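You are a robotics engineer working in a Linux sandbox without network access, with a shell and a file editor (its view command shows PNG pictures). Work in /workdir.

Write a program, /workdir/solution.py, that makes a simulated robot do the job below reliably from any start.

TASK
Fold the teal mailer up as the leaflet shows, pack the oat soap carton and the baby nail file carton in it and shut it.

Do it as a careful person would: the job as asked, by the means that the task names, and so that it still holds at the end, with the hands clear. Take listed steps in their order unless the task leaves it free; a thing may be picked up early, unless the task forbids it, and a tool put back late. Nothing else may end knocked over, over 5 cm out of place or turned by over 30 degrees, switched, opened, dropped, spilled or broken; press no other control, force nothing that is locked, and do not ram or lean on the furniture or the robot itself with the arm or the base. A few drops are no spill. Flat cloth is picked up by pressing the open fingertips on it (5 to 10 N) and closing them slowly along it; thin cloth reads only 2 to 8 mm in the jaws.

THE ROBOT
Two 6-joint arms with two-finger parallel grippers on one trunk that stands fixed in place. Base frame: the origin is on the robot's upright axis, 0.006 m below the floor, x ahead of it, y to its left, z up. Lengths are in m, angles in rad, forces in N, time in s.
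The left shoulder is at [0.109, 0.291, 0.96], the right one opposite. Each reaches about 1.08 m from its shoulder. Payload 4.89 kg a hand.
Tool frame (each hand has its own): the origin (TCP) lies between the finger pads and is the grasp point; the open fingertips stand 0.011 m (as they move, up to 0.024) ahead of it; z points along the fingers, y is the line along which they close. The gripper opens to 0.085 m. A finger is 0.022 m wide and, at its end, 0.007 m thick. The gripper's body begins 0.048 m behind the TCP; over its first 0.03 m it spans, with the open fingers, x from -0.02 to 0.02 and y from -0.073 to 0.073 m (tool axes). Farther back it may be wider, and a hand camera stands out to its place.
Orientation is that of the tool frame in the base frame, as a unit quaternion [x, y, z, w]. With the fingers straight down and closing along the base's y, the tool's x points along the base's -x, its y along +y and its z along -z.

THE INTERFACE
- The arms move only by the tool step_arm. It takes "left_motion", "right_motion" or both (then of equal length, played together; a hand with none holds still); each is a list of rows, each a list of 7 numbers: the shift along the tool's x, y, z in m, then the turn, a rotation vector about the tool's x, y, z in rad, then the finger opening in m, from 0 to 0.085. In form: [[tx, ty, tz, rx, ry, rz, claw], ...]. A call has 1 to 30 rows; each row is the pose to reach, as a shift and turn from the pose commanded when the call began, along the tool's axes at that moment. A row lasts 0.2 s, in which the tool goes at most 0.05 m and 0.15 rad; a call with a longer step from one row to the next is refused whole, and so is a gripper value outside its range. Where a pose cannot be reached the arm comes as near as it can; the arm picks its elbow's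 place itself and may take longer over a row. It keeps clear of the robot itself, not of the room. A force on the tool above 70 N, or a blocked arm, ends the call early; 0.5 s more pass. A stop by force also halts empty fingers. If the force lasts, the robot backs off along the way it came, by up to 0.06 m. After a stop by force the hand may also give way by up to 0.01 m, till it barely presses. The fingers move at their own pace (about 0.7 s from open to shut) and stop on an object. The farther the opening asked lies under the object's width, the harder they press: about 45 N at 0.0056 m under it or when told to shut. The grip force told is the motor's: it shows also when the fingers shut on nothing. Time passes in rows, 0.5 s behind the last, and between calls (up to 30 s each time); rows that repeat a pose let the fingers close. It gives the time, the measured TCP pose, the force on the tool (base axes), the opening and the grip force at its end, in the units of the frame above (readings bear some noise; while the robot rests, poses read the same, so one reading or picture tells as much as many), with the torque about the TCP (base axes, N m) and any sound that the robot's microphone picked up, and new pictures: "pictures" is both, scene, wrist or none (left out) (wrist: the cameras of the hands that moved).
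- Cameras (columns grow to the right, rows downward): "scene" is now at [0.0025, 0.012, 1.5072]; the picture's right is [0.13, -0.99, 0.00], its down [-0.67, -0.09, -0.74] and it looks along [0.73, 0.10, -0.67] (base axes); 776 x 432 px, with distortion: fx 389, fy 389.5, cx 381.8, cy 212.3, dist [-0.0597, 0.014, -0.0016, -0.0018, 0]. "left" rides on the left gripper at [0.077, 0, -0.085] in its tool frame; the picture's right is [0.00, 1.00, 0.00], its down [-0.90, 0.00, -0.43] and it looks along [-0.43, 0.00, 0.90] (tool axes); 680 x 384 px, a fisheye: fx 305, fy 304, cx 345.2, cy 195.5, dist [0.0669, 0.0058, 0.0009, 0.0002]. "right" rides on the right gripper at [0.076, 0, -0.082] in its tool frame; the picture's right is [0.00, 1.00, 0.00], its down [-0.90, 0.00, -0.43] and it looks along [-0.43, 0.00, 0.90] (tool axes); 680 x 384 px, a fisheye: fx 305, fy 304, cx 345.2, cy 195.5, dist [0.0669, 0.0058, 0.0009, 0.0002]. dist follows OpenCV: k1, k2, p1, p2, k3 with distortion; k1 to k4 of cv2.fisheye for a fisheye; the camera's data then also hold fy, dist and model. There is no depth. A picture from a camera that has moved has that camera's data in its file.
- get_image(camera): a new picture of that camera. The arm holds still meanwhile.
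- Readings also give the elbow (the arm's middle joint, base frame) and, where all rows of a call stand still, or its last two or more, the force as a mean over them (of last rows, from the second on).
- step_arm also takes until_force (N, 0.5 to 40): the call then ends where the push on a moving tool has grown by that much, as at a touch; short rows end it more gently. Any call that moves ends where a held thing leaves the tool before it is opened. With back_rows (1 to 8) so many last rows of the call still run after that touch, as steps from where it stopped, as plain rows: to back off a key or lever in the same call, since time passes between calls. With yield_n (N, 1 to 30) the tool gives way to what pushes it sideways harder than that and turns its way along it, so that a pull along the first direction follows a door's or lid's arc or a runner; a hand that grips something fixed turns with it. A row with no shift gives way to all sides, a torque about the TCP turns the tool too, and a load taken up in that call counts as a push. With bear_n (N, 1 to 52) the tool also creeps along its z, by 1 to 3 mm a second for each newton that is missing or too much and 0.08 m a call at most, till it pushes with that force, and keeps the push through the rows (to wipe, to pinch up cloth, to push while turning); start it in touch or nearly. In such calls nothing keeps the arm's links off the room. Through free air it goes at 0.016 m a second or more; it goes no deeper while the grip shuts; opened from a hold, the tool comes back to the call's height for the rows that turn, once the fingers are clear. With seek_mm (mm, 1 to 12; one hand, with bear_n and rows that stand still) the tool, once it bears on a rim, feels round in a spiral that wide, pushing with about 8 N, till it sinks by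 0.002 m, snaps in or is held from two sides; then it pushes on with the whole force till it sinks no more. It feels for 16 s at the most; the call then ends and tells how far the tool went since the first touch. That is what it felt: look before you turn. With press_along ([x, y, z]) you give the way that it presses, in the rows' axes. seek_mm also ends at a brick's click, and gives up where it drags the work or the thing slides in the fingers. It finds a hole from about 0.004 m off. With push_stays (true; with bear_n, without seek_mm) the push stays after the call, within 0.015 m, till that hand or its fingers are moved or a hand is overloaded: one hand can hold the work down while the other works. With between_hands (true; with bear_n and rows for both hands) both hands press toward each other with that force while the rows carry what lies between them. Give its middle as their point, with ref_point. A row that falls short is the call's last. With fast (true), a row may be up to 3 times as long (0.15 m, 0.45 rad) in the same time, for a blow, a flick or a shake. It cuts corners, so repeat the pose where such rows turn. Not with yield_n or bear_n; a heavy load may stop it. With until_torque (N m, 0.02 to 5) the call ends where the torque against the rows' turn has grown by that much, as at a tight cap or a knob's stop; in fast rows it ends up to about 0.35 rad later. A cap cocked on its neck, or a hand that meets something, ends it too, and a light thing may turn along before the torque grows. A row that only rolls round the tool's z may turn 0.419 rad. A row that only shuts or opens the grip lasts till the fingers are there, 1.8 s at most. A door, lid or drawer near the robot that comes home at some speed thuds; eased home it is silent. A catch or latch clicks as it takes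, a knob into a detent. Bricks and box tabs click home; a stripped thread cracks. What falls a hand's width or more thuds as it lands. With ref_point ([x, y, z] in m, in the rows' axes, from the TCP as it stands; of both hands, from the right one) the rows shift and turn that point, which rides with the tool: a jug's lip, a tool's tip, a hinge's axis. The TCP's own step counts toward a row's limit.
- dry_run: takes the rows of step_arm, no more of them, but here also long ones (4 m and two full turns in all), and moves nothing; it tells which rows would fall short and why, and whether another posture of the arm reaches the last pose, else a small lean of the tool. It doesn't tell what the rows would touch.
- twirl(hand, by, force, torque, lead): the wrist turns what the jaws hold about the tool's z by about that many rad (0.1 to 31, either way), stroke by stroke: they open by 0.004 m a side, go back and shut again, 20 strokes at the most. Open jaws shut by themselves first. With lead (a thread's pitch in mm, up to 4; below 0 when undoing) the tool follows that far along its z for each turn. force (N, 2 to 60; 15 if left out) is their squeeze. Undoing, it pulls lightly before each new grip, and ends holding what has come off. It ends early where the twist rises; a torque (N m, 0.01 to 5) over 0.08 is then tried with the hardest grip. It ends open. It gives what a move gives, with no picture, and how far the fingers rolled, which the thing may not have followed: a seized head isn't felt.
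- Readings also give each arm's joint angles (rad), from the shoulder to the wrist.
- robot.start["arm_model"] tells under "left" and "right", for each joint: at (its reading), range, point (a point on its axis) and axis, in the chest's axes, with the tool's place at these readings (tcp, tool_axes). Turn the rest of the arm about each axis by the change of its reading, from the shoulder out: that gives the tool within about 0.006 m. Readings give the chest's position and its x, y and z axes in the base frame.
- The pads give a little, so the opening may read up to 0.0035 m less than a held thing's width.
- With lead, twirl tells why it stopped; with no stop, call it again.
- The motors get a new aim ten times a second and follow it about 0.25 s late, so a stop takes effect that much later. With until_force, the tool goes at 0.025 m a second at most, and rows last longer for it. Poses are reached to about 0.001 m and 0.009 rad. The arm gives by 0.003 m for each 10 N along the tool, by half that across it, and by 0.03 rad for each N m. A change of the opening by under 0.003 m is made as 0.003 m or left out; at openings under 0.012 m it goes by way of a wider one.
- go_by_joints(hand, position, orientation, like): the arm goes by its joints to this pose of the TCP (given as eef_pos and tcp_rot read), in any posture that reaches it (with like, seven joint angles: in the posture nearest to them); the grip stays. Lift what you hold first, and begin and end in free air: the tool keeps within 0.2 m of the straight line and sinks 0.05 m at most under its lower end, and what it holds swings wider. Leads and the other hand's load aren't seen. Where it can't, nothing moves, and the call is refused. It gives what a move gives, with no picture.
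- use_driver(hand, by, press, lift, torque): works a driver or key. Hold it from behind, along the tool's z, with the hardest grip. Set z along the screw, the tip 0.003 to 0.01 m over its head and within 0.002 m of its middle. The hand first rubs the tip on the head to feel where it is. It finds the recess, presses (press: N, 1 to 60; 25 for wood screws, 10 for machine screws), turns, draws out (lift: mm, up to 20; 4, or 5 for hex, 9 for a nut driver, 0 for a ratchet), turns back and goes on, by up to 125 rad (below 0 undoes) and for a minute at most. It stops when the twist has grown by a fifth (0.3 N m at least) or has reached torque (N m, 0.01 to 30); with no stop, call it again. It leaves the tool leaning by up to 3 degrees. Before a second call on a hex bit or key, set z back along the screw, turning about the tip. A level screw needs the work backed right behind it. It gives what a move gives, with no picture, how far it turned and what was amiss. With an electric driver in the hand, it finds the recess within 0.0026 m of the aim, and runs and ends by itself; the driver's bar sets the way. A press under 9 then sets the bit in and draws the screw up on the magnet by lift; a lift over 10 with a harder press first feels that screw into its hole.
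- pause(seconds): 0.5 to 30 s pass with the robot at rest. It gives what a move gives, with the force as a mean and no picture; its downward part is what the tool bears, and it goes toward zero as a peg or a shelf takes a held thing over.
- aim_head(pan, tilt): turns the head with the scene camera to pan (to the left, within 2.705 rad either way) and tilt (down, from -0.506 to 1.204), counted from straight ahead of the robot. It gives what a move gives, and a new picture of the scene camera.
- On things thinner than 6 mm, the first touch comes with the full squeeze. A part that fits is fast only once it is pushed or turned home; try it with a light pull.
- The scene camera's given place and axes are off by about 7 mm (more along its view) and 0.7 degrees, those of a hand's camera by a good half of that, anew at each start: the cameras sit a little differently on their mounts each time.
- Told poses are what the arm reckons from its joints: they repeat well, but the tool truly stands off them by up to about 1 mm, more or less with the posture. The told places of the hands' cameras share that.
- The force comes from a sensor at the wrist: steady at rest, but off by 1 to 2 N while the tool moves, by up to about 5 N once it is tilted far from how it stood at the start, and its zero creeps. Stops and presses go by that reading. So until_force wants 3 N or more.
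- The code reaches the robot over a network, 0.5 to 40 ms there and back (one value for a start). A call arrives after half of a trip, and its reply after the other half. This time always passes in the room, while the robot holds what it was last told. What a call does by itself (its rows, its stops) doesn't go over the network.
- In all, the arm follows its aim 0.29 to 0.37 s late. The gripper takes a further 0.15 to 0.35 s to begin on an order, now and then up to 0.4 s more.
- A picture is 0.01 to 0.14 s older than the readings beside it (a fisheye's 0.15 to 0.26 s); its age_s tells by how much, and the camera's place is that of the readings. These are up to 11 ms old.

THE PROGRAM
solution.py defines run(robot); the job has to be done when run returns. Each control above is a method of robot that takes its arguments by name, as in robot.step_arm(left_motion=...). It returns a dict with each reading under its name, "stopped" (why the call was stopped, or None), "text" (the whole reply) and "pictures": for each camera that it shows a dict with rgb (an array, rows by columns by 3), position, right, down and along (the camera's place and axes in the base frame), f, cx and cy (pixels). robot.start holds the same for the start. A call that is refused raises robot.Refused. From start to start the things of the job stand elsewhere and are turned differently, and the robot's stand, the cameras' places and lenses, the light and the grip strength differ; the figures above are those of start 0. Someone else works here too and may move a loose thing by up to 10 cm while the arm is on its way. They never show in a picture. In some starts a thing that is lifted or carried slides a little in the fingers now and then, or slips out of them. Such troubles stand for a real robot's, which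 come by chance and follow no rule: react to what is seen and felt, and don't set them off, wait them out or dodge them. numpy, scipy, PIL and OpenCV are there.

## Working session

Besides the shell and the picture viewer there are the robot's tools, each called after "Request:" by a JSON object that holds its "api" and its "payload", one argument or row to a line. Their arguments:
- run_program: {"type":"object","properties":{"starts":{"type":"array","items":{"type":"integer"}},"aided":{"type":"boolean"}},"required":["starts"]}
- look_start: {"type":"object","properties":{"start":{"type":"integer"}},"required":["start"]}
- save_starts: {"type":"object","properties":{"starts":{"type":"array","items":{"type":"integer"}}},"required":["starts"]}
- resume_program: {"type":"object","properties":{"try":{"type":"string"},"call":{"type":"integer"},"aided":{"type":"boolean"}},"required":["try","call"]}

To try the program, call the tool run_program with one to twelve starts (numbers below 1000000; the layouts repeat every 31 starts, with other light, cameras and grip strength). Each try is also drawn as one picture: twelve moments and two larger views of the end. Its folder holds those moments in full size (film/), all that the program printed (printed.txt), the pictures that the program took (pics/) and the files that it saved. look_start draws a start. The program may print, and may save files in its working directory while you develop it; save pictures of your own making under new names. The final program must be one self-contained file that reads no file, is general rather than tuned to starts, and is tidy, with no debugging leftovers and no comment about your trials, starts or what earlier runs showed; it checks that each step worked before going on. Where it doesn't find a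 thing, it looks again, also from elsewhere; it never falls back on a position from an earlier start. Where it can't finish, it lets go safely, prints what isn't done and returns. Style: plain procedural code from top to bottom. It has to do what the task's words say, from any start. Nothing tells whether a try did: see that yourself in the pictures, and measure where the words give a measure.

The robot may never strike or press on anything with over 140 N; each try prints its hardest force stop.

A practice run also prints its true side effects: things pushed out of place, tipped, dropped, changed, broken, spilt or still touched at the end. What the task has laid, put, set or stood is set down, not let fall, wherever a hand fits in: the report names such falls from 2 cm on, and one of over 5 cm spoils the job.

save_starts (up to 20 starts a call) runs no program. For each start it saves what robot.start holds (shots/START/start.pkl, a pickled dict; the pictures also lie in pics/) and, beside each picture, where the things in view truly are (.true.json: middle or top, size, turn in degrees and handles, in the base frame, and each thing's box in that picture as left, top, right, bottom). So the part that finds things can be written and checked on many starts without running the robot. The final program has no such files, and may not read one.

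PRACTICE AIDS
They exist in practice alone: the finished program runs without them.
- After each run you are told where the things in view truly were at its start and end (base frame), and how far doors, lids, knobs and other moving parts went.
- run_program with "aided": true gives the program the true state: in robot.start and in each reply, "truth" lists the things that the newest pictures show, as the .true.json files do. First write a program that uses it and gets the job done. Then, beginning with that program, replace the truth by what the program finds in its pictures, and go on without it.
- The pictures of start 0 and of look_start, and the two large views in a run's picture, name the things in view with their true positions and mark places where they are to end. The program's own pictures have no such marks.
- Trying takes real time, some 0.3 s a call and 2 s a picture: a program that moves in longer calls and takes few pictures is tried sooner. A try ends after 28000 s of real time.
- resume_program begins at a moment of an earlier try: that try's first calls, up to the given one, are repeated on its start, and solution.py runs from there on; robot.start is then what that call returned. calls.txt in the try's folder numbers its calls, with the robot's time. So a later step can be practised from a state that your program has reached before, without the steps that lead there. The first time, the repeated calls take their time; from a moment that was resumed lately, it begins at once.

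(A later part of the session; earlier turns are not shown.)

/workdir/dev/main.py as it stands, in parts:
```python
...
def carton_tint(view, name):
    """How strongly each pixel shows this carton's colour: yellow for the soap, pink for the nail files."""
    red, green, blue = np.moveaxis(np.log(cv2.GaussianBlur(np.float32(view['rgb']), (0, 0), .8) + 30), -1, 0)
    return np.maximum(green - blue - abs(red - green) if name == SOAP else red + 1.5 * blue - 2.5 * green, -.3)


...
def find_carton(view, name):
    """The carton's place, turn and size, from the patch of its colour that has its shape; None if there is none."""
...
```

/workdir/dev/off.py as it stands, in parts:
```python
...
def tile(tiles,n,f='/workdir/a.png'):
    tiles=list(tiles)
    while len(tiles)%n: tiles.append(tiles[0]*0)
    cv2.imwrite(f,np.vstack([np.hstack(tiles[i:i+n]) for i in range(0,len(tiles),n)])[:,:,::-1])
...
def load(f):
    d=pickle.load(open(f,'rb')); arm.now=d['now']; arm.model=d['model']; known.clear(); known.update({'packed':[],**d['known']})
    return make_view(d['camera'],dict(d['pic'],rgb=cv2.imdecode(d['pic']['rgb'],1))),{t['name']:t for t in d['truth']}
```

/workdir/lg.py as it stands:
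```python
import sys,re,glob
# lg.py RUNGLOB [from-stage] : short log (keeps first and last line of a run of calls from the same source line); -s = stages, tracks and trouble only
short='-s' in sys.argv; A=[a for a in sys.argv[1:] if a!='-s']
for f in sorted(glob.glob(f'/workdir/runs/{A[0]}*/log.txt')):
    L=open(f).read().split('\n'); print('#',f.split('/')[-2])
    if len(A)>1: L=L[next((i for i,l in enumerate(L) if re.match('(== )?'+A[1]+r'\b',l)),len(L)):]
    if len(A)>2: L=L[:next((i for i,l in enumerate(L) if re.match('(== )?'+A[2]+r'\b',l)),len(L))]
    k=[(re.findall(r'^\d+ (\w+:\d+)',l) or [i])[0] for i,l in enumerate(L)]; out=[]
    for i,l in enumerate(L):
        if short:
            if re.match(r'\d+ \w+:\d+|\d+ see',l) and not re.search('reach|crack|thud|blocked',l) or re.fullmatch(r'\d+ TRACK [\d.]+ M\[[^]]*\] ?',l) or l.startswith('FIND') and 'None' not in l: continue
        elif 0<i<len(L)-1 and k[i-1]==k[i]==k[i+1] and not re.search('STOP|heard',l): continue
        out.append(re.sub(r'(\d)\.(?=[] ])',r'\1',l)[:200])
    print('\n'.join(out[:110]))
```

Request:
{"api": "resume_program", "payload": {
  "try": "044_start30",
  "call": 224,
  "aided": true
}}

```text
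start 30: the program ran to its end; ended at 481 s after 52 calls; force stops 0; side effects: none; picture: runs/048_start30/film.png
truly, at the start (base frame, m): teal mailer middle [0.729, 0.426, 0.733], turned -107.0 degrees; oat soap carton middle [0.897, 0.058, 0.746], turned 140.0 degrees; teal mailer inside top [0.733, 0.425, 0.735], turned -107.0 degrees; baby nail file carton middle [0.827, 0.117, 0.744], turned 140.0 degrees; teal mailer right front ear middle [0.612, 0.343, 0.733], turned to -0.0 degrees (shut 90.0, open 0.0); teal mailer front wall middle [0.645, 0.453, 0.733], turned to -0.0 degrees (shut 90.0, open 0.0); teal mailer right outer wall middle [0.692, 0.307, 0.733], turned to 0.0 degrees (shut 90.0, open 0.0); teal mailer right wall top middle [0.681, 0.274, 0.733], turned to -0.0 degrees (shut 90.0, open 0.0); teal mailer right inner wall middle [0.671, 0.241, 0.733], turned to -0.0 degrees (shut 90.0, open 0.0); teal mailer left front ear middle [0.68, 0.562, 0.733], turned to -0.0 degrees (shut 90.0, open 0.0); gift tray middle [0.862, 0.087, 0.736], turned 140.0 degrees
truly, at the end (base frame, m): teal mailer middle [0.671, 0.353, 0.733], turned -84.0 degrees; oat soap carton middle [0.897, 0.058, 0.746], turned 140.0 degrees; teal mailer inside top [0.675, 0.353, 0.735], turned -84.0 degrees; baby nail file carton middle [0.671, 0.385, 0.743], turned 96.0 degrees; teal mailer left wall top middle [0.662, 0.443, 0.796], turned to 85.1 degrees (shut 90.0, open 0.0); teal mailer left lid wing middle [0.74, 0.463, 0.848], turned to 28.4 degrees (shut 90.0, open 0.0); teal mailer left outer wall middle [0.661, 0.446, 0.765], turned to 89.6 degrees (shut 90.0, open 0.0); teal mailer left inner wall middle [0.662, 0.439, 0.766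], turned to 94.2 degrees (shut 90.0, open 0.0); teal mailer front wall middle [0.614, 0.347, 0.764], turned to 88.8 degrees (shut 90.0, open 0.0); teal mailer lid middle [0.759, 0.362, 0.842], turned to -32.5 degrees (shut 90.0, open 0.0); teal mailer back wall middle [0.728, 0.359, 0.765], turned to 88.7 degrees (shut 90.0, open 0.0); teal mailer tuck flap middle [0.805, 0.366, 0.91], turned to 0.0 degrees (shut 90.0, open 0.0); teal mailer right wall top middle [0.68, 0.263, 0.797], turned to 80.6 degrees (shut 90.0, open 0.0); teal mailer right inner wall middle [0.679, 0.267, 0.766], turned to 98.6 degrees (shut 90.0, open 0.0); teal mailer right outer wall middle [0.68, 0.26, 0.765], turned to 89.6 degrees (shut 90.0, open 0.0); teal mailer right lid wing middle [0.769, 0.257, 0.842], turned to 0.0 degrees (shut 90.0, open 0.0)
truly, parts that move: teal mailer right front ear turns from 90 (shut) to 0 (open) degrees: -0 at the start, -0 to 89.5 on the way, 89.5 at the end; teal mailer front wall turns from 90 (shut) to 0 (open) degrees: -0 at the start, -0 to 88.8 on the way, 88.8 at the end; teal mailer right outer wall turns from 90 (shut) to 0 (open) degrees: 0 at the start, 0 to 89.6 on the way, 89.6 at the end; teal mailer right wall top turns from 90 (shut) to 0 (open) degrees: -0 at the start, -0 to 80.6 on the way, 80.6 at the end; teal mailer right inner wall turns from 90 (shut) to 0 (open) degrees: -0 at the start, -0 to 98.6 on the way, 98.6 at the end; teal mailer left front ear turns from 90 (shut) to 0 (open) degrees: -0 at the start, -0 to 89.5 on the way, 89.5 at the end; teal mailer left wall top turns from 90 (shut) to 0 (open) degrees: 85.1 at the start, 85.1 to 85.1 on the way, 85.1 at the end; teal mailer left lid wing turns from 90 (shut)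 to 0 (open) degrees: 28.4 at the start, 28.4 to 28.4 on the way, 28.4 at the end
```

```bash
cd /workdir && python3 lg.py 048
```

```text
# 048_start30
== pack @224 t=398 real=0
225 look_for:1044 r[315.3 106.4 154 ] F[-1.4 0.8 0.1] g84.0/0.0 M[0.3 -0.8 -1.2 0.3 0 ] lt=85 lw=28 lo=90 li=94 front=89 rt=81 lid=-32 ro=90 ri=99 back=89
226 see lfe=90 lbe=90
FIND right oat [315.6 196.4] w45.5 [1.6 0.9 0.6 -1.5 -2.5]
227 look_for:1044 r[315.3 106.3 154 ] F[-1.6 -0.1 0.3] g84.0/0.0 
FIND right baby [250.6 131.3] w46.0 [0.3 0.1 1 0 -2.8]
229 look_for:1044 r[316.2 106.4 153.8] F[-2.2 0 0 ] g84.0/0.0 
FIND right baby [250.3 131.5] w46.2 [0.5 0.5 1.2 0.2 -2.5]
231 pack_carton:1170 r[428.8 -172.1 179.5] F[0.1 1 -1.1] g84.0/0.1 
232 reach_round:1105 l[250.2 131.5 140.2] F[0.4 0.6 0.4] g68.9/0.0 
FIND left baby [250.7 131 ] w45.2 [0.1 0 0.2 -0.8 -1.5]
234 reach_round:1105 l[250.5 130.7 66.2] F[-0.1 0.4 -0.2] g68.9/0.1 
FIND left baby [250.7 130.6] w45.2 [-0.3 0 0.4 -0.8 -1.5]
236 reach_round:1106 l[250.7 131.2 11.1] F[0.1 0.3 0.5] g68.9/0.0 
FIND left baby [250.3 130.8] w44.8 [-0.2 0.4 0.4 -1.2 -1 ]
238 grip_lightly:1119 l[250.5 131.4 6.8] F[0.2 0.2 0.3] g48.3/0.1 
251 grip_lightly:1119 l[250.4 131.5 6.6] F[0.2 0.1 0.3] g45.1/3.3 
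252 carry_in:1141 l[200 0.5 39.3] F[0.2 -0.2 -0.3] g45.1/2.8 file[199.3 -0.6 44.3 -0.7 0 ]
254 TRACK 0.94 M[1.2 -1.4 -1.2 0.2 0 ] lo 86/90
SLID [-1 0.1 0.2]
256 carry_in:1149 l[-31.2 2.4 74.9] F[0 0 0.1] g45.1/3.0 file[-30.7 1.8 79.3 0.2 6 ]
257 carry_in:1151 l[-30.8 2.4 7.4] F[-0.4 -0.6 1.2] g45.1/3.2 file[-30.7 1.8 12.3 0.2 5 ]
258 pack_carton:1176 l[-27.3 2.9 38.4] F[-0.1 -0.5 0.2] g53.9/0.1 file[-30.7 1.8 10.3 0.2 0 ]
259 look_inside:1035 l[-0.1 20 125.4] F[0.3 0.1 0 ] g84.0/0.1 
FIND left baby None None None
261 withdraw:621 l[-199.8 -80.4 179.3] F[-0 1.1 0.4] g84.0/0.0 rfe=90
262 look_for:1044 r[317 105.4 153.5] F[-1.6 0.8 -0.3] g84.0/0.0 
FIND right baby None None None
264 look_for:1044 r[250.7 -18.9 154 ] F[-1.4 -0.1 -0.7] g84.0/0.2 
FIND right baby None None None
266 look_for:1044 r[376.8 118.2 236.2] F[-1.2 0.3 -0.9] g84.0/0.1 
FIND right baby None None None
268 withdraw:621 r[199.7 -79.7 180.2] F[-0.2 0.8 -1.2] g84.0/0.1 
269 look_inside:1035 l[-0 20.5 125.2] F[0.3 0.5 -0.1] g84.0/0.1 
FIND left baby None None None
271 withdraw:621 l[-200.4 -80 180.1] F[-0 0.8 0.2] g84.0/0.0 
272 look_for:1051 r[430.2 -171.8 179.6] F[0.7 0.9 -0.8] g84.0/0.1 
FIND scene baby None None None
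FAILED pack Trouble('the baby nail file carton was not found')
```

```bash
cd /workdir && cat > t4.py <<'E'
from dev.off import *
v,T=load('runs/048_start30/v260.pkl'); t=carton_tint(v,FILES)
print(find_carton(v,FILES))
tile([v['rgb'],np.uint8(np.clip((t+.3)*250,0,255))[...,None].repeat(3,2)],2)
E
python3 t4.py
```

```text
None
```

View /workdir/a.png

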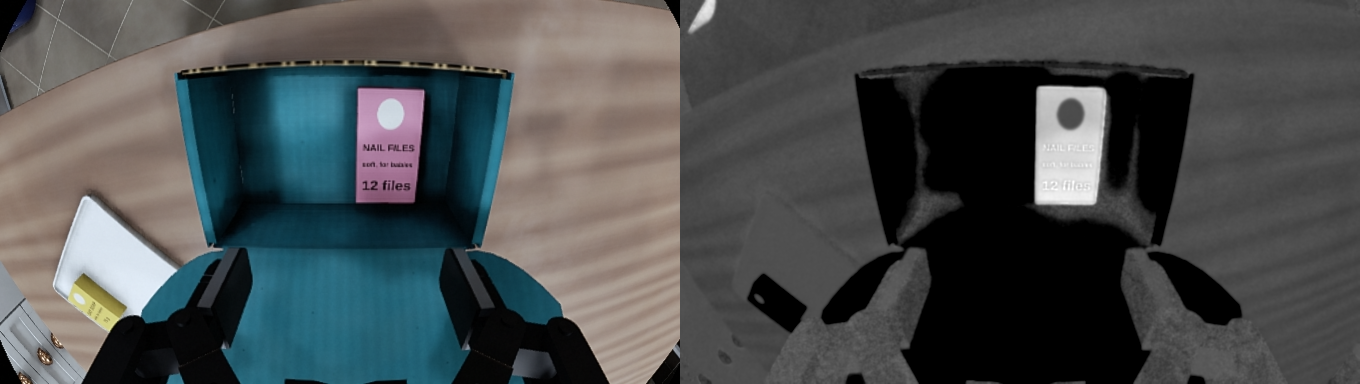

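```bash
cd /workdir && wc -l src/*.py dev/wrap.py && cat solution.py && cat build.sh && cat dev/wrap.py
```

```text
  126 src/10_model.py
   83 src/20_camera.py
  181 src/30_fit.py
   62 src/35_cartons.py
  192 src/40_motion.py
  130 src/50_place.py
  222 src/60_fold.py
  196 src/70_pack.py
   90 src/80_lid.py
   73 dev/wrap.py
 1355 total
import sys; sys.path.insert(0,'/workdir/dev')
from wrap import *
from main import *
def run(robot):
    play(robot,[('pack',pack_cartons),('flaps',fold_lid_flaps),('home',push_lid_home)],('044_start30',224))
cd /workdir; cat src/[0-9]*.py > dev/main.py
"""dev wrapper: logs every call against the truth, stores views, checkpoints between stages"""
import sys,pickle,re,time,os,traceback; sys.path.insert(0,'/workdir/dev')
import numpy as np, cv2, main as m
from main import arm, known
np.set_printoptions(precision=1,suppress=True,linewidth=200)
def log(*a):
    with open('log.txt','a') as f: print(re.sub(r'\[ +','[',re.sub(' +',' ',' '.join(map(str,a)))),file=f)
def key(n):
    n=n.replace('teal mailer ','').replace('wall top','top').replace(' wall','').replace('lid wing','wing').replace(' flap','')
    return n
def ab(k): return ''.join(w[0] for w in k.split()) if ' ' in k else k
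class Proxy:
    def __init__(s,robot): s.r=robot; s.start=robot.start; s.Refused=robot.Refused; s.n=0; s.T={}; s.seen={}; s.note(robot.start); s.lastM=None
    def note(s,r):
        s.new=[t for t in (r.get('truth') or []) if isinstance(t,dict)]
        s.T.update({t['name']:t for t in s.new})
    def changes(s):
        o=[]
        for t in s.new:
            if 'now' in t and abs(t['now']-s.seen.get(t['name'],0))>=2: s.seen[t['name']]=t['now']; o.append(f"{ab(key(t['name']))}={t['now']:.0f}")
            if t['name']=='teal mailer' and 'x' in known:
                e=np.r_[m.to_mailer(np.array(t['centre'])*1000)-[0,0,1.5],(t['yaw']-known['yaw']+180)%360-180,t['tilt']]
                if s.lastM is None or abs(e-s.lastM).max()>.7: s.lastM=e; o.append(f'M{e}')
            if 'carton' in t['name'] or 'tray' in t['name']:
                e=np.r_[np.array(t['centre'])*1000,t['yaw'],t.get('tilt',0)]; old=s.seen.setdefault(t['name'],e)
                if abs(e-old).max()>2.5 and 'x' in known: s.seen[t['name']]=e; o.append(f"{t['name'].split()[-2]}{np.r_[m.to_mailer(e[:3]),(e[3]-known['yaw']+90)%180-90,e[4]]}")
        return ' '.join(o)
    def step_arm(s,**k):
        hands=[h for h in ('left','right') if h+'_motion' in k]
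        r=s.r.step_arm(**k,**({'pictures':DEBUG[0]} if DEBUG[0] else {})); s.n+=1; s.note(r); arm.now=r
        f=sys._getframe(1)
        while f.f_code.co_name in ('move','move_hands','travel','touch_down'): f=f.f_back
        ex=[re.sub(r'; the commanded.*|approached as far as the arm can','',l)[:170] for l in r['text'].split('\n') if (l.split(':')[0] not in r or l.startswith('stopped') or 'hear' in l or 'out of reach' in l) and 'as much as was asked' not in l and not l.startswith('pic')]
        log(s.n,f"{f.f_code.co_name}:{f.f_lineno}",*[f"{h[0]}{m.where(h)} F{m.force(h)} g{r[h+'_finger_gap']*1000:.1f}/{r[h+'_finger_force']}" for h in hands if 'x' in known],'STOP' if r['stopped'] else '',*ex,s.changes())
        return r
    def get_image(s,camera):
        r=s.r.get_image(camera=camera); s.n+=1; s.note(r); p=r['pictures'][camera]
        pickle.dump(dict(camera=camera,pic=dict(p,rgb=cv2.imencode('.png',p['rgb'])[1]),now={k:v for k,v in arm.now.items() if k!='pictures'},truth=s.new,known=dict(known),model=arm.model),open(f'v{s.n:03d}.pkl','wb'))
        c=s.changes()
        if c: log(s.n,'see',c)
        return r
    def __getattr__(s,name):
        def f(**k): s.n+=1; log(s.n,name,k if name!='dry_run' else ''); return getattr(s.r,name)(**k)
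        return f
DEBUG=[None]; CHEAT=[False]
def play(robot,stages,resume=None):
    px=Proxy(robot); t0=time.time()
    if resume:
        px.n,k,arm.aim,arm.model,st=pickle.load(open(f'/workdir/runs/{resume[0]}/s{resume[1]:03d}.pkl','rb')); known.clear(); known.update({'packed':[],**k}); arm.robot=px; px.start=st; arm.now={**st,**robot.start}
    else: m.begin(px)
    if hasattr(m,'track') and not hasattr(m,'track0'):
        m.track0=m.track
        def track(*a,**k):
            px=arm.robot; px.T={n:t for n,t in px.T.items() if 'now' not in t}; q=m.track0(*a,**k); px.lastM=None; T={key(n):t['now'] for n,t in px.T.items() if 'now' in t}; px.new=[t for t in px.T.values() if t['name']=='teal mailer']
            log(px.n,'TRACK',q and round(q,2),px.changes(),*[f"{ab(h)} {known[h]:.0f}/{T.get(h,np.nan):.0f}" for h in m.HINGES if abs(known[h]-T.get(h,known[h]))>4])
            if CHEAT[0]:
                known.update({h:T[h] for h in m.HINGES if h in T and known[h]}); t=px.T['teal mailer']; known.update(x=t['centre'][0]*1000,y=t['centre'][1]*1000) if abs(px.lastM[:2]).max()>1.5 else 0
            return q
        m.track=track
        fc,sb=m.find_carton,m.slid_by
        def find(v,n):
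            c=fc(v,n); t=arm.robot.T.get(n)
            log('FIND',v['camera'],n[:4],c and m.foot_of(c)[:2],c and 'w%.1f'%c['wide'],c and t and np.r_[c['x']-t['centre'][0]*1000,c['y']-t['centre'][1]*1000,(c['yaw']-t['yaw']+90)%180-90,c['wide']-t['size'][0]*1000,c['long']-t['size'][1]*1000]); return c
        def slid(*a): r=sb(*a); log('SLID',r); return r
        m.find_carton,m.slid_by=find,slid
    for name,f in stages:
        pickle.dump((px.n,dict(known),arm.aim,arm.model,{k:v for k,v in {**px.start,**arm.now}.items() if k!='pictures'}),open(f's{px.n:03d}.pkl','wb'))
        log(f'== {name} @{px.n} t={arm.now["time_s"]:.0f} real={time.time()-t0:.0f}')
        try: f()
        except Exception as e:
            log('FAILED',name,repr(e) if isinstance(e,m.Trouble) else traceback.format_exc()[-900:]); m.take_views('scene','left','right'); return
    pickle.dump((px.n,dict(known),arm.aim,arm.model,{k:v for k,v in {**px.start,**arm.now}.items() if k!='pictures'}),open(f's{px.n:03d}.pkl','wb'))
    log(f'== END @{px.n} t={arm.now["time_s"]:.0f} real={time.time()-t0:.0f}')
```

```bash
cd /workdir && cat src/0*.py src/10_model.py src/20_camera.py 2>/dev/null
```

```text
"""Folds the teal mailer, packs the two cartons in it and shuts it.

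Lengths are in mm and angles in degrees. The mailer's frame has its origin on the table under the
middle of the mailer's floor, X to the right, Y toward the lid and Z up. A side is -1 (left) or 1 (right).
"""
import re
from types import SimpleNamespace

import cv2
import numpy as np
from scipy import ndimage
from scipy.spatial.transform import Rotation

LEFT, RIGHT = 'left', 'right'
HAND = {-1: LEFT, 1: RIGHT}
SIDE = {LEFT: -1, RIGHT: 1}
CAMERAS = ('scene', LEFT, RIGHT)
UP = np.array([0., 0., 1.])
CARD = 3.0
HINGES = ['front', 'back', 'lid', 'tuck'] + [f'{hand} {part}' for hand in (LEFT, RIGHT) for part in (
    'front ear', 'back ear', 'outer', 'top', 'inner', 'wing')]
SOAP, FILES = 'oat soap carton', 'baby nail file carton'
USUAL_SIZE = {SOAP: dict(wide=50, long=75, high=21), FILES: dict(wide=45.5, long=85, high=18)}

# The link to the robot, its newest readings and the poses that its hands were last sent to.
arm = SimpleNamespace(robot=None, model=None, now={}, aim={}, heard='')
# All that the cameras measure: the mailer's place, size and hinge angles, and how the cameras sit.
known = {}


class Trouble(Exception):
    """A step of the job did not work."""


def sind(a):
    return np.sin(np.radians(a))


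def cosd(a):
    return np.cos(np.radians(a))


def unit(v):
    v = np.asarray(v, float)
    return v / np.linalg.norm(v, axis=-1, keepdims=True)


def turn(axis, angle):
    return Rotation.from_rotvec(np.eye(3)['xyz'.index(axis)] * np.radians(angle))


def to_room(points, state=known):
    return turn('z', state['yaw']).apply(points) + [state['x'], state['y'], state['z']]


def to_mailer(points, state=known):
    return turn('z', -state['yaw']).apply(np.subtract(points, [state['x'], state['y'], state['z']]))


# ---------------------------------------------------------------- the mailer's shape

def pattern(state):
    """The flat blank as {panel: (parent, point on the hinge, hinge axis, convex outline)}.

    'wide' and 'deep' are half the floor's width and depth, 'high' is the height of the walls."""
    w, d, h = state['wide'], state['deep'], state['high']
    lid, tuck, top, inner = d + h, 3 * d + h - 3.1, w + h, w + h + 6.8

    def across_x(half):
        return half + [(-x, y) for x, y in half[::-1]]

    def across_y(half):
        return half + [(x, -y) for x, y in half[::-1]]

    ear = [(w - 3.3 + x, d + y) for x, y in ((0, 3), (48, 3), (52, 7.5), (52, h - 18), (28, h - 4.5), (0, h - 3))]
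    wing = [(w - 11.6 + x, lid + y * d / 56.5) for x, y in (
        (0, 1.5), (20.3, 8.5), (36.3, 21.5), (48.3, 37.5), (54.8, 53.5), (54.8, 83.5), (0, 103))]
    flap = [(w - x, tuck + y) for x, y in ((17.3, 0), (21.3, h - 16.4), (25, h - 10), (31, h - 7.4))]
    panels = {
        'floor': (None, (0, 0), (1, 0), across_x([(w, -d), (w, d)])),
        'front': ('floor', (0, -d), (-1, 0), across_x([(w - 3, -d), (w - 3, .5 - lid)])),
        'back': ('floor', (0, d), (1, 0), across_x([(w - 3, d), (w - 3, lid)])),
        'lid': ('back', (0, lid), (1, 0), across_x([(w - 11, lid), (w - 11, tuck)])),
        'tuck': ('lid', (0, tuck), (1, 0), across_x(flap))}
    for s, hand in HAND.items():
        for part, parent, x, outline in (
                ('front ear', 'front', w - 3.3, [(x, -y) for x, y in ear]),
                ('back ear', 'back', w - 3.3, ear),
                ('outer', 'floor', w, across_y([(w, d + 1), (top, d + 1)])),
                ('top', f'{hand} outer', top, across_y([(top, d - 3), (inner, d - 3)])),
                ('inner', f'{hand} top', inner, across_y([(inner, d - 3.3), (inner + h - 1.6, d - 6)])),
                ('wing', 'lid', w - 11.6, wing)):
            panels[f'{hand} {part}'] = (parent, (s * x, 0), (0, -s), [(s * x, y) for x, y in outline])
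    return panels


def folded(state):
    """The panels as they stand in the room: a list of (axes, origin, anticlockwise outline)."""
    frames = {None: (turn('z', state['yaw']).as_matrix(), to_room(UP * CARD / 2, state))}
    panels = []
    for name, (parent, point, axis, outline) in pattern(state).items():
        axes, origin = frames[parent]
        turned = axes @ cv2.Rodrigues(np.radians(state.get(name, 0)) * np.array([*axis, 0.]))[0]
        frames[name] = turned, origin + (axes - turned) @ [*point, 0]
        outline = np.array(outline, float)
        panels.append((*frames[name], outline if cv2.contourArea(np.float32(outline), True) > 0 else outline[::-1]))
    return panels


def cast(panels, eye, ways):
    """For each ray: the panel whose teal face it meets first (-1 for a cut edge or none), and how far off."""
    face, nearest = np.full(len(ways), -1), np.full(len(ways), np.inf)
    for index, (axes, origin, outline) in enumerate(panels):
        sides = np.roll(outline, -1, 0) - outline
        normals = np.r_[[UP, -UP], np.c_[sides[:, 1], -sides[:, 0], 0 * sides[:, 0]]]
        room = np.r_[CARD / 2, CARD / 2, (normals[2:, :2] * outline).sum(1)] - normals @ axes.T @ (eye - origin)
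        rate = normals @ axes.T @ ways.T + 1e-12
        depth = room[:, None] / rate
        entry = np.where(rate < 0, depth, -np.inf)
        enters, leaves = entry.max(0), np.where(rate > 0, depth, np.inf).min(0)
        hit = (enters > 0) & (enters < leaves) & (enters < nearest)
        nearest[hit] = enters[hit]
        face[hit] = np.where(entry[:, hit].argmax(0) < 2, index, -1)
    return face, nearest


# ---------------------------------------------------------------- cameras

def mount_keys(camera):
    return [f'{camera} mount {i}' for i in range(6)]


def camera_pose(view, state=known):
    """A camera's place and axes (rows: right, down, along), corrected for how it sits on its mount."""
    error = np.array([state.get(key, 0.) for key in mount_keys(view['camera'])])
    axes = np.array([view['right'], view['down'], view['along']])
    return 1000 * np.array(view['position']) + error[:3] @ axes, cv2.Rodrigues(np.radians(error[3:]))[0] @ axes


def project(view, points, state=known):
    eye, axes = camera_pose(view, state)
    x, y, z = np.moveaxis((points - eye) @ axes.T, -1, 0)
    k = view['dist']
    if view['model'] == 'fisheye':
        r = np.hypot(x, y) + 1e-9
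        angle = np.arctan2(r, z)
        x, y = np.array([x, y]) * angle * np.polyval([*k[3::-1], 1], angle ** 2) / r
    else:
        x, y = np.clip(np.array([x, y]) / np.maximum(z, 1), -3, 3)
        r = x * x + y * y
        gain = np.polyval([k[4], k[1], k[0], 1], r)
        x, y = (x * gain + 2 * k[2] * x * y + k[3] * (r + 2 * x * x),
                y * gain + 2 * k[3] * x * y + k[2] * (r + 2 * y * y))
    return np.stack([x * view['f'] + view['cx'], y * view['fy'] + view['cy']], -1)


def camera_rays(view, pixels):
    """The ways in which these pixels look, in the camera's axes."""
    lens = np.array([[view['f'], 0, view['cx']], [0, view['fy'], view['cy']], [0, 0, 1.]])
    undistort = cv2.fisheye.undistortPoints if view['model'] == 'fisheye' else cv2.undistortPoints
    flat = undistort(np.array(pixels, float).reshape(-1, 1, 2), lens, np.array(view['dist'], float))[:, 0]
    return unit(np.c_[flat, np.ones(len(flat))])


def in_picture(view, pixels, border=0):
    return ((pixels >= border) & (pixels <= np.array(view['rgb'].shape[1::-1]) - 1 - border)).all(-1)


def sample(image, pixels):
    return ndimage.map_coordinates(image, [pixels[..., 1], pixels[..., 0]], order=1, mode='nearest')


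def arm_balls(hand, target, body=True):
    """Balls (x, y, z, radius) that cover the arm at this target, with or without the gripper's body."""
    tcp, tool, gap = target
    end = finger_end(gap)
    parts = [(0, s * y, z, r) for s in (-1, 1) for y, z, r in (
        (gap / 2 + 4, end - 7, 14), (gap / 2 + 4, end - 20, 14), (gap / 2 + 8, end - 34, 16),
        (gap / 2 + 20, end - 48, 19), (gap / 4 + 10, end - 60, 22), (gap / 4 + 42, end - 68, 19), (58, -68, 19))]
    if body:
        parts += [(0, 0, z, 48) for z in (-80, -120, -160, -200)] + [(50, 0, -105, 35), (85, 0, -100, 40)]
    joints = [*wrist_points(hand, tcp, tool), 1000 * np.array(arm.now[f'{hand}_elbow'])]
    joints += [point + 1.3 * (joints[1] - joints[2]) for point in (joints[3], shoulder(hand))]
    return np.array([[*tcp + tool.apply(part[:3]), part[3]] for part in parts]
                    + [[*point, 68] for a, b in zip(joints, joints[1:]) for point in np.linspace(a, b, 7)])


def unhidden(view, eye, ways, depth):
    """Which rays get this far without meeting the robot or a packed carton."""
    centres, radii = view['balls'][:, :3] - eye, view['balls'][:, 3]
    along = ways @ centres.T
    meets = ((centres ** 2).sum(1) - along ** 2 < radii ** 2) & (along > 0) & (along - radii < depth[:, None])
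    return ~meets.any(1)


def make_view(camera, picture):
    """A picture together with how teal its pixels are and a coarse grid of its rays."""
    red, green, blue = np.moveaxis(np.float32(picture['rgb']), -1, 0)
    teal = (green + blue) / 2 - red
    red, green, blue = (cv2.GaussianBlur(channel, (0, 0), 1) for channel in (red, green, blue))
    mask = (np.minimum(green, blue) > 1.15 * red + 5) & (blue < 1.55 * green + 5) & (green < 1.55 * blue + 5)
    balls = np.vstack([arm_balls(hand, measured(hand), hand != camera) for hand in (LEFT, RIGHT)]
                      + [[*to_room([s * 30, y, 10]), 33] for s in known['packed'] for y in (-20, 20)])
    view = dict(picture, camera=camera, teal=teal, mask=np.float32(mask), balls=balls)
    step = 4 if camera == 'scene' else 7
    pixels = np.mgrid[3:mask.shape[1]:step, 3:mask.shape[0]:step].reshape(2, -1).T
    return dict(view, rays=camera_rays(view, pixels), ray_teal=mask[pixels[:, 1], pixels[:, 0]])
```

```bash
cd /workdir && cat src/30_fit.py src/35_cartons.py
```

```text
# ---------------------------------------------------------------- finding the mailer in pictures

def agreement(views, state):
    """How many rays show teal where this state has the mailer, and how many should but don't."""
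    panels, shown, missing = folded(state), 0, 0
    for view in views:
        eye, axes = camera_pose(view, state)
        ways = view['rays'] @ axes
        near = np.linalg.norm(np.cross(ways, to_room([0, 50, 50], state) - eye), axis=1) < 270
        face, depth = cast(panels, eye, ways[near])
        hit = face >= 0
        teal = view['ray_teal'][near][hit][unhidden(view, eye, ways[near][hit], depth[hit])]
        shown, missing = shown + teal.sum(), missing + (~teal).sum()
    return shown, missing


def score(views, **changes):
    return np.subtract(*agreement(views, {**known, **changes}))


def covers(views):
    shown, missing = agreement(views, known)
    return missing < .12 * shown


def climb(merit, state, steps, halvings, least_gain=0):
    """Steps the named measures of the state, in ever smaller steps, for as long as its merit grows."""
    best = merit(state)
    for scale in .5 ** np.arange(halvings):
        before = None
        while before != best:
            before = best
            for key, step in steps.items():
                for value in state[key] + np.array([1, -1]) * step * scale:
                    found = merit({**state, key: value})
                    if found > best + least_gain:
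                        best, state[key] = found, value
                        break
    return best


def search(views, steps, halvings=3):
    climb(lambda state: score(views, **state), known, steps, halvings, 1)


def on_panels(panels, owners, spots):
    axes, origins = (np.array([panel[i] for panel in panels])[owners] for i in (0, 1))
    return np.einsum('nij,nj->ni', axes, spots) + origins


def edge_matches(view, panels, span):
    """Pairs spots on the rims of the teal faces with the place, within span pixels, where the teal ends."""
    eye, camera = camera_pose(view)
    rim = []
    for index, (axes, origin, outline) in enumerate(panels):
        facing = np.sign(axes[:, 2] @ (eye - origin))
        for a, b in zip(outline, np.roll(outline, -1, 0)):
            count, way = int(np.linalg.norm(b - a) / 4), unit(b - a) * facing
            rim += [(index, *a + (b - a) * (i + 1) / (count + 1), facing * CARD / 2, *way, 0) for i in range(count)]
    rim = np.array(rim)
    owners, spots = rim[:, 0].astype(int), rim[:, 1:4]
    points = on_panels(panels, owners, spots)
    pixels = project(view, points)
    normals = unit(project(view, on_panels(panels, owners, spots + rim[:, 4:])) - pixels + 1e-9) @ [[0, 1], [-1, 0]]
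    keep = in_picture(view, pixels, span + 4) & (unit(points - eye) @ camera[2] > .4)
    keep &= unhidden(view, eye, unit(points - eye), np.linalg.norm(points - eye, axis=1))
    if keep.any():
        inside, outside = (cast(panels, eye, camera_rays(view, (pixels + k * normals)[keep]) @ camera)[0]
                           for k in (-3, 2))
        keep[keep] = (inside == owners[keep]) & (outside < 0)
    owners, spots, pixels, normals = owners[keep], spots[keep], pixels[keep], normals[keep]
    offsets = np.arange(-span - 2, span + 2.1, .25)
    line = pixels[:, None] + offsets[:, None] * normals[:, None]
    teal = ndimage.gaussian_filter1d(sample(view['teal'], line), 2.5, axis=1)
    ends = (np.roll(sample(view['mask'], line), 8, 1) > .5) & (np.roll(teal, -8, 1) < .5 * np.roll(teal, 8, 1))
    drop = (np.roll(teal, 1, 1) - np.roll(teal, -1, 1)) * ends * (abs(offsets) <= span)
    peaks = drop * (drop >= np.roll(drop, 1, 1)) * (drop >= np.roll(drop, -1, 1)) / (1 + (offsets / span) ** 2)
    found = peaks.max(1) > 1
    seen = pixels + offsets[peaks.argmax(1), None] * normals
    return owners[found], spots[found], seen[found], normals[found], len(found)


def refine(views, spreads, spans=(14, 9, 5, 3, 3)):
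    """Fits the named measures, each known to about its spread, to the edges. Gives the share of edges that fit."""
    keys, spread = list(spreads), np.array(list(spreads.values()))
    prior = np.array([known.setdefault(key, 0.) for key in keys])
    for span in spans:
        matches = [edge_matches(view, folded(known), span) for view in views]

        def misses(state):
            panels = folded(state)
            return np.concatenate([((project(view, on_panels(panels, owners, spots), state) - seen) * normals).sum(1)
                                   for view, (owners, spots, seen, normals, _) in zip(views, matches)])

        miss, values = misses(known), np.array([known[key] for key in keys])
        slopes = np.array([(misses({**known, key: known[key] + .01}) - miss) / .01 for key in keys]).T
        change = np.zeros(len(keys))
        for width in np.geomspace(span, max(.7, span / 5), 5):
            weighted = slopes.T / (1 + ((miss + slopes @ change) / width) ** 2) ** 2 / 4
            change = -np.linalg.solve(weighted @ slopes + np.diag(spread ** -2.),
                                      weighted @ miss + (values - prior) / spread ** 2)
        known.update(zip(keys, values + change))
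    return (abs(misses(known)) < 2).sum() / max(30, sum(match[4] for match in matches))


def find_blank(view):
    """Fits the flat blank to the teal patches, largest first; a patch's size gives a first height of the table."""
    eye, axes = camera_pose(view)
    parts = [cv2.moments(np.float32(panel[3])) for panel in pattern(known).values()]
    area, moment = (sum(part[key] for part in parts) for key in ('m00', 'm01'))
    contours = cv2.findContours(np.uint8(view['mask']), cv2.RETR_EXTERNAL, cv2.CHAIN_APPROX_NONE)[0]
    for contour in sorted(contours, key=cv2.contourArea, reverse=True)[:8]:
        ways = camera_rays(view, contour) @ axes
        if cv2.contourArea(contour) < 2000 or ways[:, 2].max() > -.2:
            continue
        patch = cv2.moments(np.float32(ways[:, :2] / -ways[:, 2:]))
        middle = eye + np.sqrt(area / patch['m00'] ** 3) * np.array([patch['m10'], patch['m01'], -patch['m00']])
        guesses = [dict(zip('xyz', middle - turn('z', yaw).apply([0, moment / area, 0])), yaw=yaw)
                   for yaw in range(-270, 90, 15)]
        known.update(max(guesses, key=lambda guess: score([view], **guess)))
        search([view], dict(x=16, y=16, z=16, yaw=6))
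        if score([view]) > 200 and refine([view], dict(x=50, y=50, z=50, yaw=10)) > .7:
            return True
    return False


def top_view(view, x, y, z):
    """The picture's colours, as logarithms, at these places on a level plane; NaN where they can't be seen."""
    points = np.stack([x, y, np.full(x.shape, z)], -1)
    pixels = project(view, points)
    colours = np.log(8 + np.stack([sample(np.float32(view['rgb'][..., i]), pixels) for i in range(3)], -1))
    teal = sample(cv2.dilate(view['mask'], np.ones((5, 5))), pixels) > 0
    return np.where((in_picture(view, pixels) & ~teal)[..., None], colours, np.nan)


def find_table_edge(view):
    """The near edge of the table's top as (a point on it, the way into the table), or None."""
    inward, sideways = np.meshgrid(np.arange(-380., -30, 2), np.arange(-400., 401, 12), indexing='ij')
    lines = []
    for heading in np.arange(-40, 40.1, .5):
        c, s = cosd(heading), sind(heading)
        red = top_view(view, known['x'] + c * inward - s * sideways, known['y'] + s * inward + c * sideways, known['z'])[..., 0]
        rise = np.clip(np.roll(red, -2, 0) - np.roll(red, 2, 0), -.3, .3)[2:-2]
        rise = np.nansum(rise, 1) / np.maximum(np.isfinite(rise).sum(1), 20)
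        lines.append(((np.maximum(rise, 0) ** 3).sum(), heading, red))
    _, heading, red = max(lines, key=lambda line: line[0])
    level = np.exp(np.ma.median(np.ma.masked_invalid(red), axis=1).filled(0))
    rise = np.gradient(level)
    foot = np.argmax(ndimage.uniform_filter1d(rise, 15)[8:-8]) + 8
    peaks = [i for i in range(foot - 7, min(foot + 14, len(rise) - 1))
             if rise[i - 1] <= rise[i] >= rise[i + 1] and rise[i] > .3 * rise[foot - 7:foot + 8].max()]
    if not peaks:
        return None
    way = np.array([cosd(heading), sind(heading)])
    return np.array([known['x'], known['y']]) + way * inward[peaks[-1], 0], way


def find_tray(view, edge):
    """The corners of the white tray, an oblong that is bluer than the wood all round it, or None."""
    x, y = np.meshgrid(np.arange(350., 1300, 4), np.arange(-900., 900, 4), indexing='ij')
    colours = top_view(view, x, y, known['z'] + 5)
    blue = colours[..., 2] - colours[..., :2].mean(-1)
    inward = (x - edge[0][0]) * edge[1][0] + (y - edge[0][1]) * edge[1][1]
    wood = (inward > 0) & (np.hypot(x - known['x'], y - known['y']) < 400)
    light = colours[..., 2] > np.nanmedian(colours[..., 2][wood]) - .3
    blue = np.float32(np.where(light & (inward > 0), np.clip(blue - np.nanmedian(blue[wood]), -.05, .3), 0))
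    i, j = 4 * np.mgrid[-40:41, -40:41]
    trays = []
    for angle in range(0, 180, 5):
        u, v = i * cosd(angle) + j * sind(angle), j * cosd(angle) - i * sind(angle)
        steps = []
        for out, along, half in ((u - 105, v, 70), (-u - 105, v, 70), (v - 70, u, 105), (-v - 70, u, 105)):
            inner, outer = ((abs(out + offset) < 9) & (abs(along) < half) for offset in (12, -15))
            steps.append(cv2.filter2D(blue, -1, inner / inner.sum() - outer / outer.sum()))
        contrast = (np.min(steps, 0) * np.mean(np.maximum(steps, 0), 0)) * (inward > 60) * (inward < 520)
        best = np.unravel_index(contrast.argmax(), x.shape)
        trays.append((contrast[best], (x[best], y[best]), angle))
    contrast, middle, angle = max(trays)
    return cv2.boxPoints((middle, (215, 145), angle)) if contrast > .04 ** 2 else None


# ---------------------------------------------------------------- finding the cartons in pictures

def carton_tint(view, name):
    """How strongly each pixel shows this carton's colour: yellow for the soap, pink for the nail files."""
    red, green, blue = np.moveaxis(np.log(cv2.GaussianBlur(np.float32(view['rgb']), (0, 0), .8) + 30), -1, 0)
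    return np.maximum(green - blue - abs(red - green) if name == SOAP else red + 1.5 * blue - 2.5 * green, -.3)


def carton_corners(carton):
    return cv2.boxPoints(((carton['x'], carton['y']), (carton['wide'], carton['long']), carton['yaw']))


def rim_contrast(view, tint, carton):
    """Spots all round the carton's outline as the camera would see it, and how much the tint drops at each."""
    eye, corners, top = camera_pose(view)[0], carton_corners(carton), carton['z'] + carton['high']
    feet = eye[:2] + (corners - eye[:2]) * (eye[2] - top) / (eye[2] - carton['z'])
    hull = cv2.convexHull(np.float32(np.r_[corners, feet]))[:, 0]
    sides = np.roll(hull, -1, 0) - hull
    lengths = np.r_[0, np.cumsum(np.linalg.norm(sides, axis=1))]
    share, side = np.modf(np.interp(np.arange(.005, 1, .01) * lengths[-1], lengths, range(len(lengths))))
    sides = sides[side.astype(int)]
    spots = np.c_[hull[side.astype(int)] + share[:, None] * sides, top + 0 * share]
    out = unit(np.c_[sides[:, 1], -sides[:, 0], 0 * share]) * 1.5 * np.linalg.norm(spots.mean(0) - eye) / view['f']
    return spots, np.subtract(*sample(tint, project(view, np.array([spots - out, spots + out]))))


def fit_carton(view, tint, carton, steps):
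    """Fits the named measures to the tint's edges. Gives the contrast that most of the outline has."""
    usual = dict(carton)

    def oddness(guess):
        return sum((guess[key] / usual[key] - 1) ** 2 for key in ('wide', 'long'))

    climb(lambda guess: np.arcsinh(rim_contrast(view, tint, guess)[1] / .05).mean() - oddness(guess), carton, steps, 5)
    spots, contrast = rim_contrast(view, tint, carton)
    eye = camera_pose(view)[0]
    seen = unhidden(view, eye, unit(spots - eye), np.linalg.norm(spots - eye, axis=1))
    return np.percentile(contrast[seen], 25) if seen.mean() > .4 and oddness(carton) < .05 else 0


def find_carton(view, name):
    """The carton's place, turn and size, from the patch of its colour that has its shape; None if there is none."""
    eye, axes = camera_pose(view)
    tint, size, guesses = carton_tint(view, name), USUAL_SIZE[name], []
    foot = known['z'] + CARD
    ground = cv2.convexHull(np.float32([*known['tray'], [known['x'], known['y']]]))
    for level in np.arange(-.15, .8, .03):
        patches = np.uint8(cv2.GaussianBlur(tint, (0, 0), 1) > level)
        for contour in cv2.findContours(patches, cv2.RETR_LIST, cv2.CHAIN_APPROX_SIMPLE)[0]:
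            if cv2.contourArea(contour, True) > -60:
                continue
            ways = camera_rays(view, contour) @ axes
            outline = np.float32(eye[:2] + ways[:, :2] / ways[:, 2:] * (foot + .75 * size['high'] - eye[2]))
            (x, y), (a, b), yaw = cv2.minAreaRect(outline)
            if (ways[:, 2].max() < 0 and .5 < cv2.contourArea(outline) / size['wide'] / size['long'] < 2
                    and max(a, b) < 130 and cv2.pointPolygonTest(ground, (x, y), True) > -160):
                guesses += [dict(size, x=x, y=y, z=foot, yaw=yaw + more) for more in (0, 90)]
    guesses.sort(key=lambda guess: -rim_contrast(view, tint, guess)[1].mean())
    fits = [fit_carton(view, tint, guess, dict(x=4, y=4, yaw=6, wide=4, long=4)) for guess in guesses[:4]]
    return guesses[np.argmax(fits)] if fits and max(fits) > .02 else None
```

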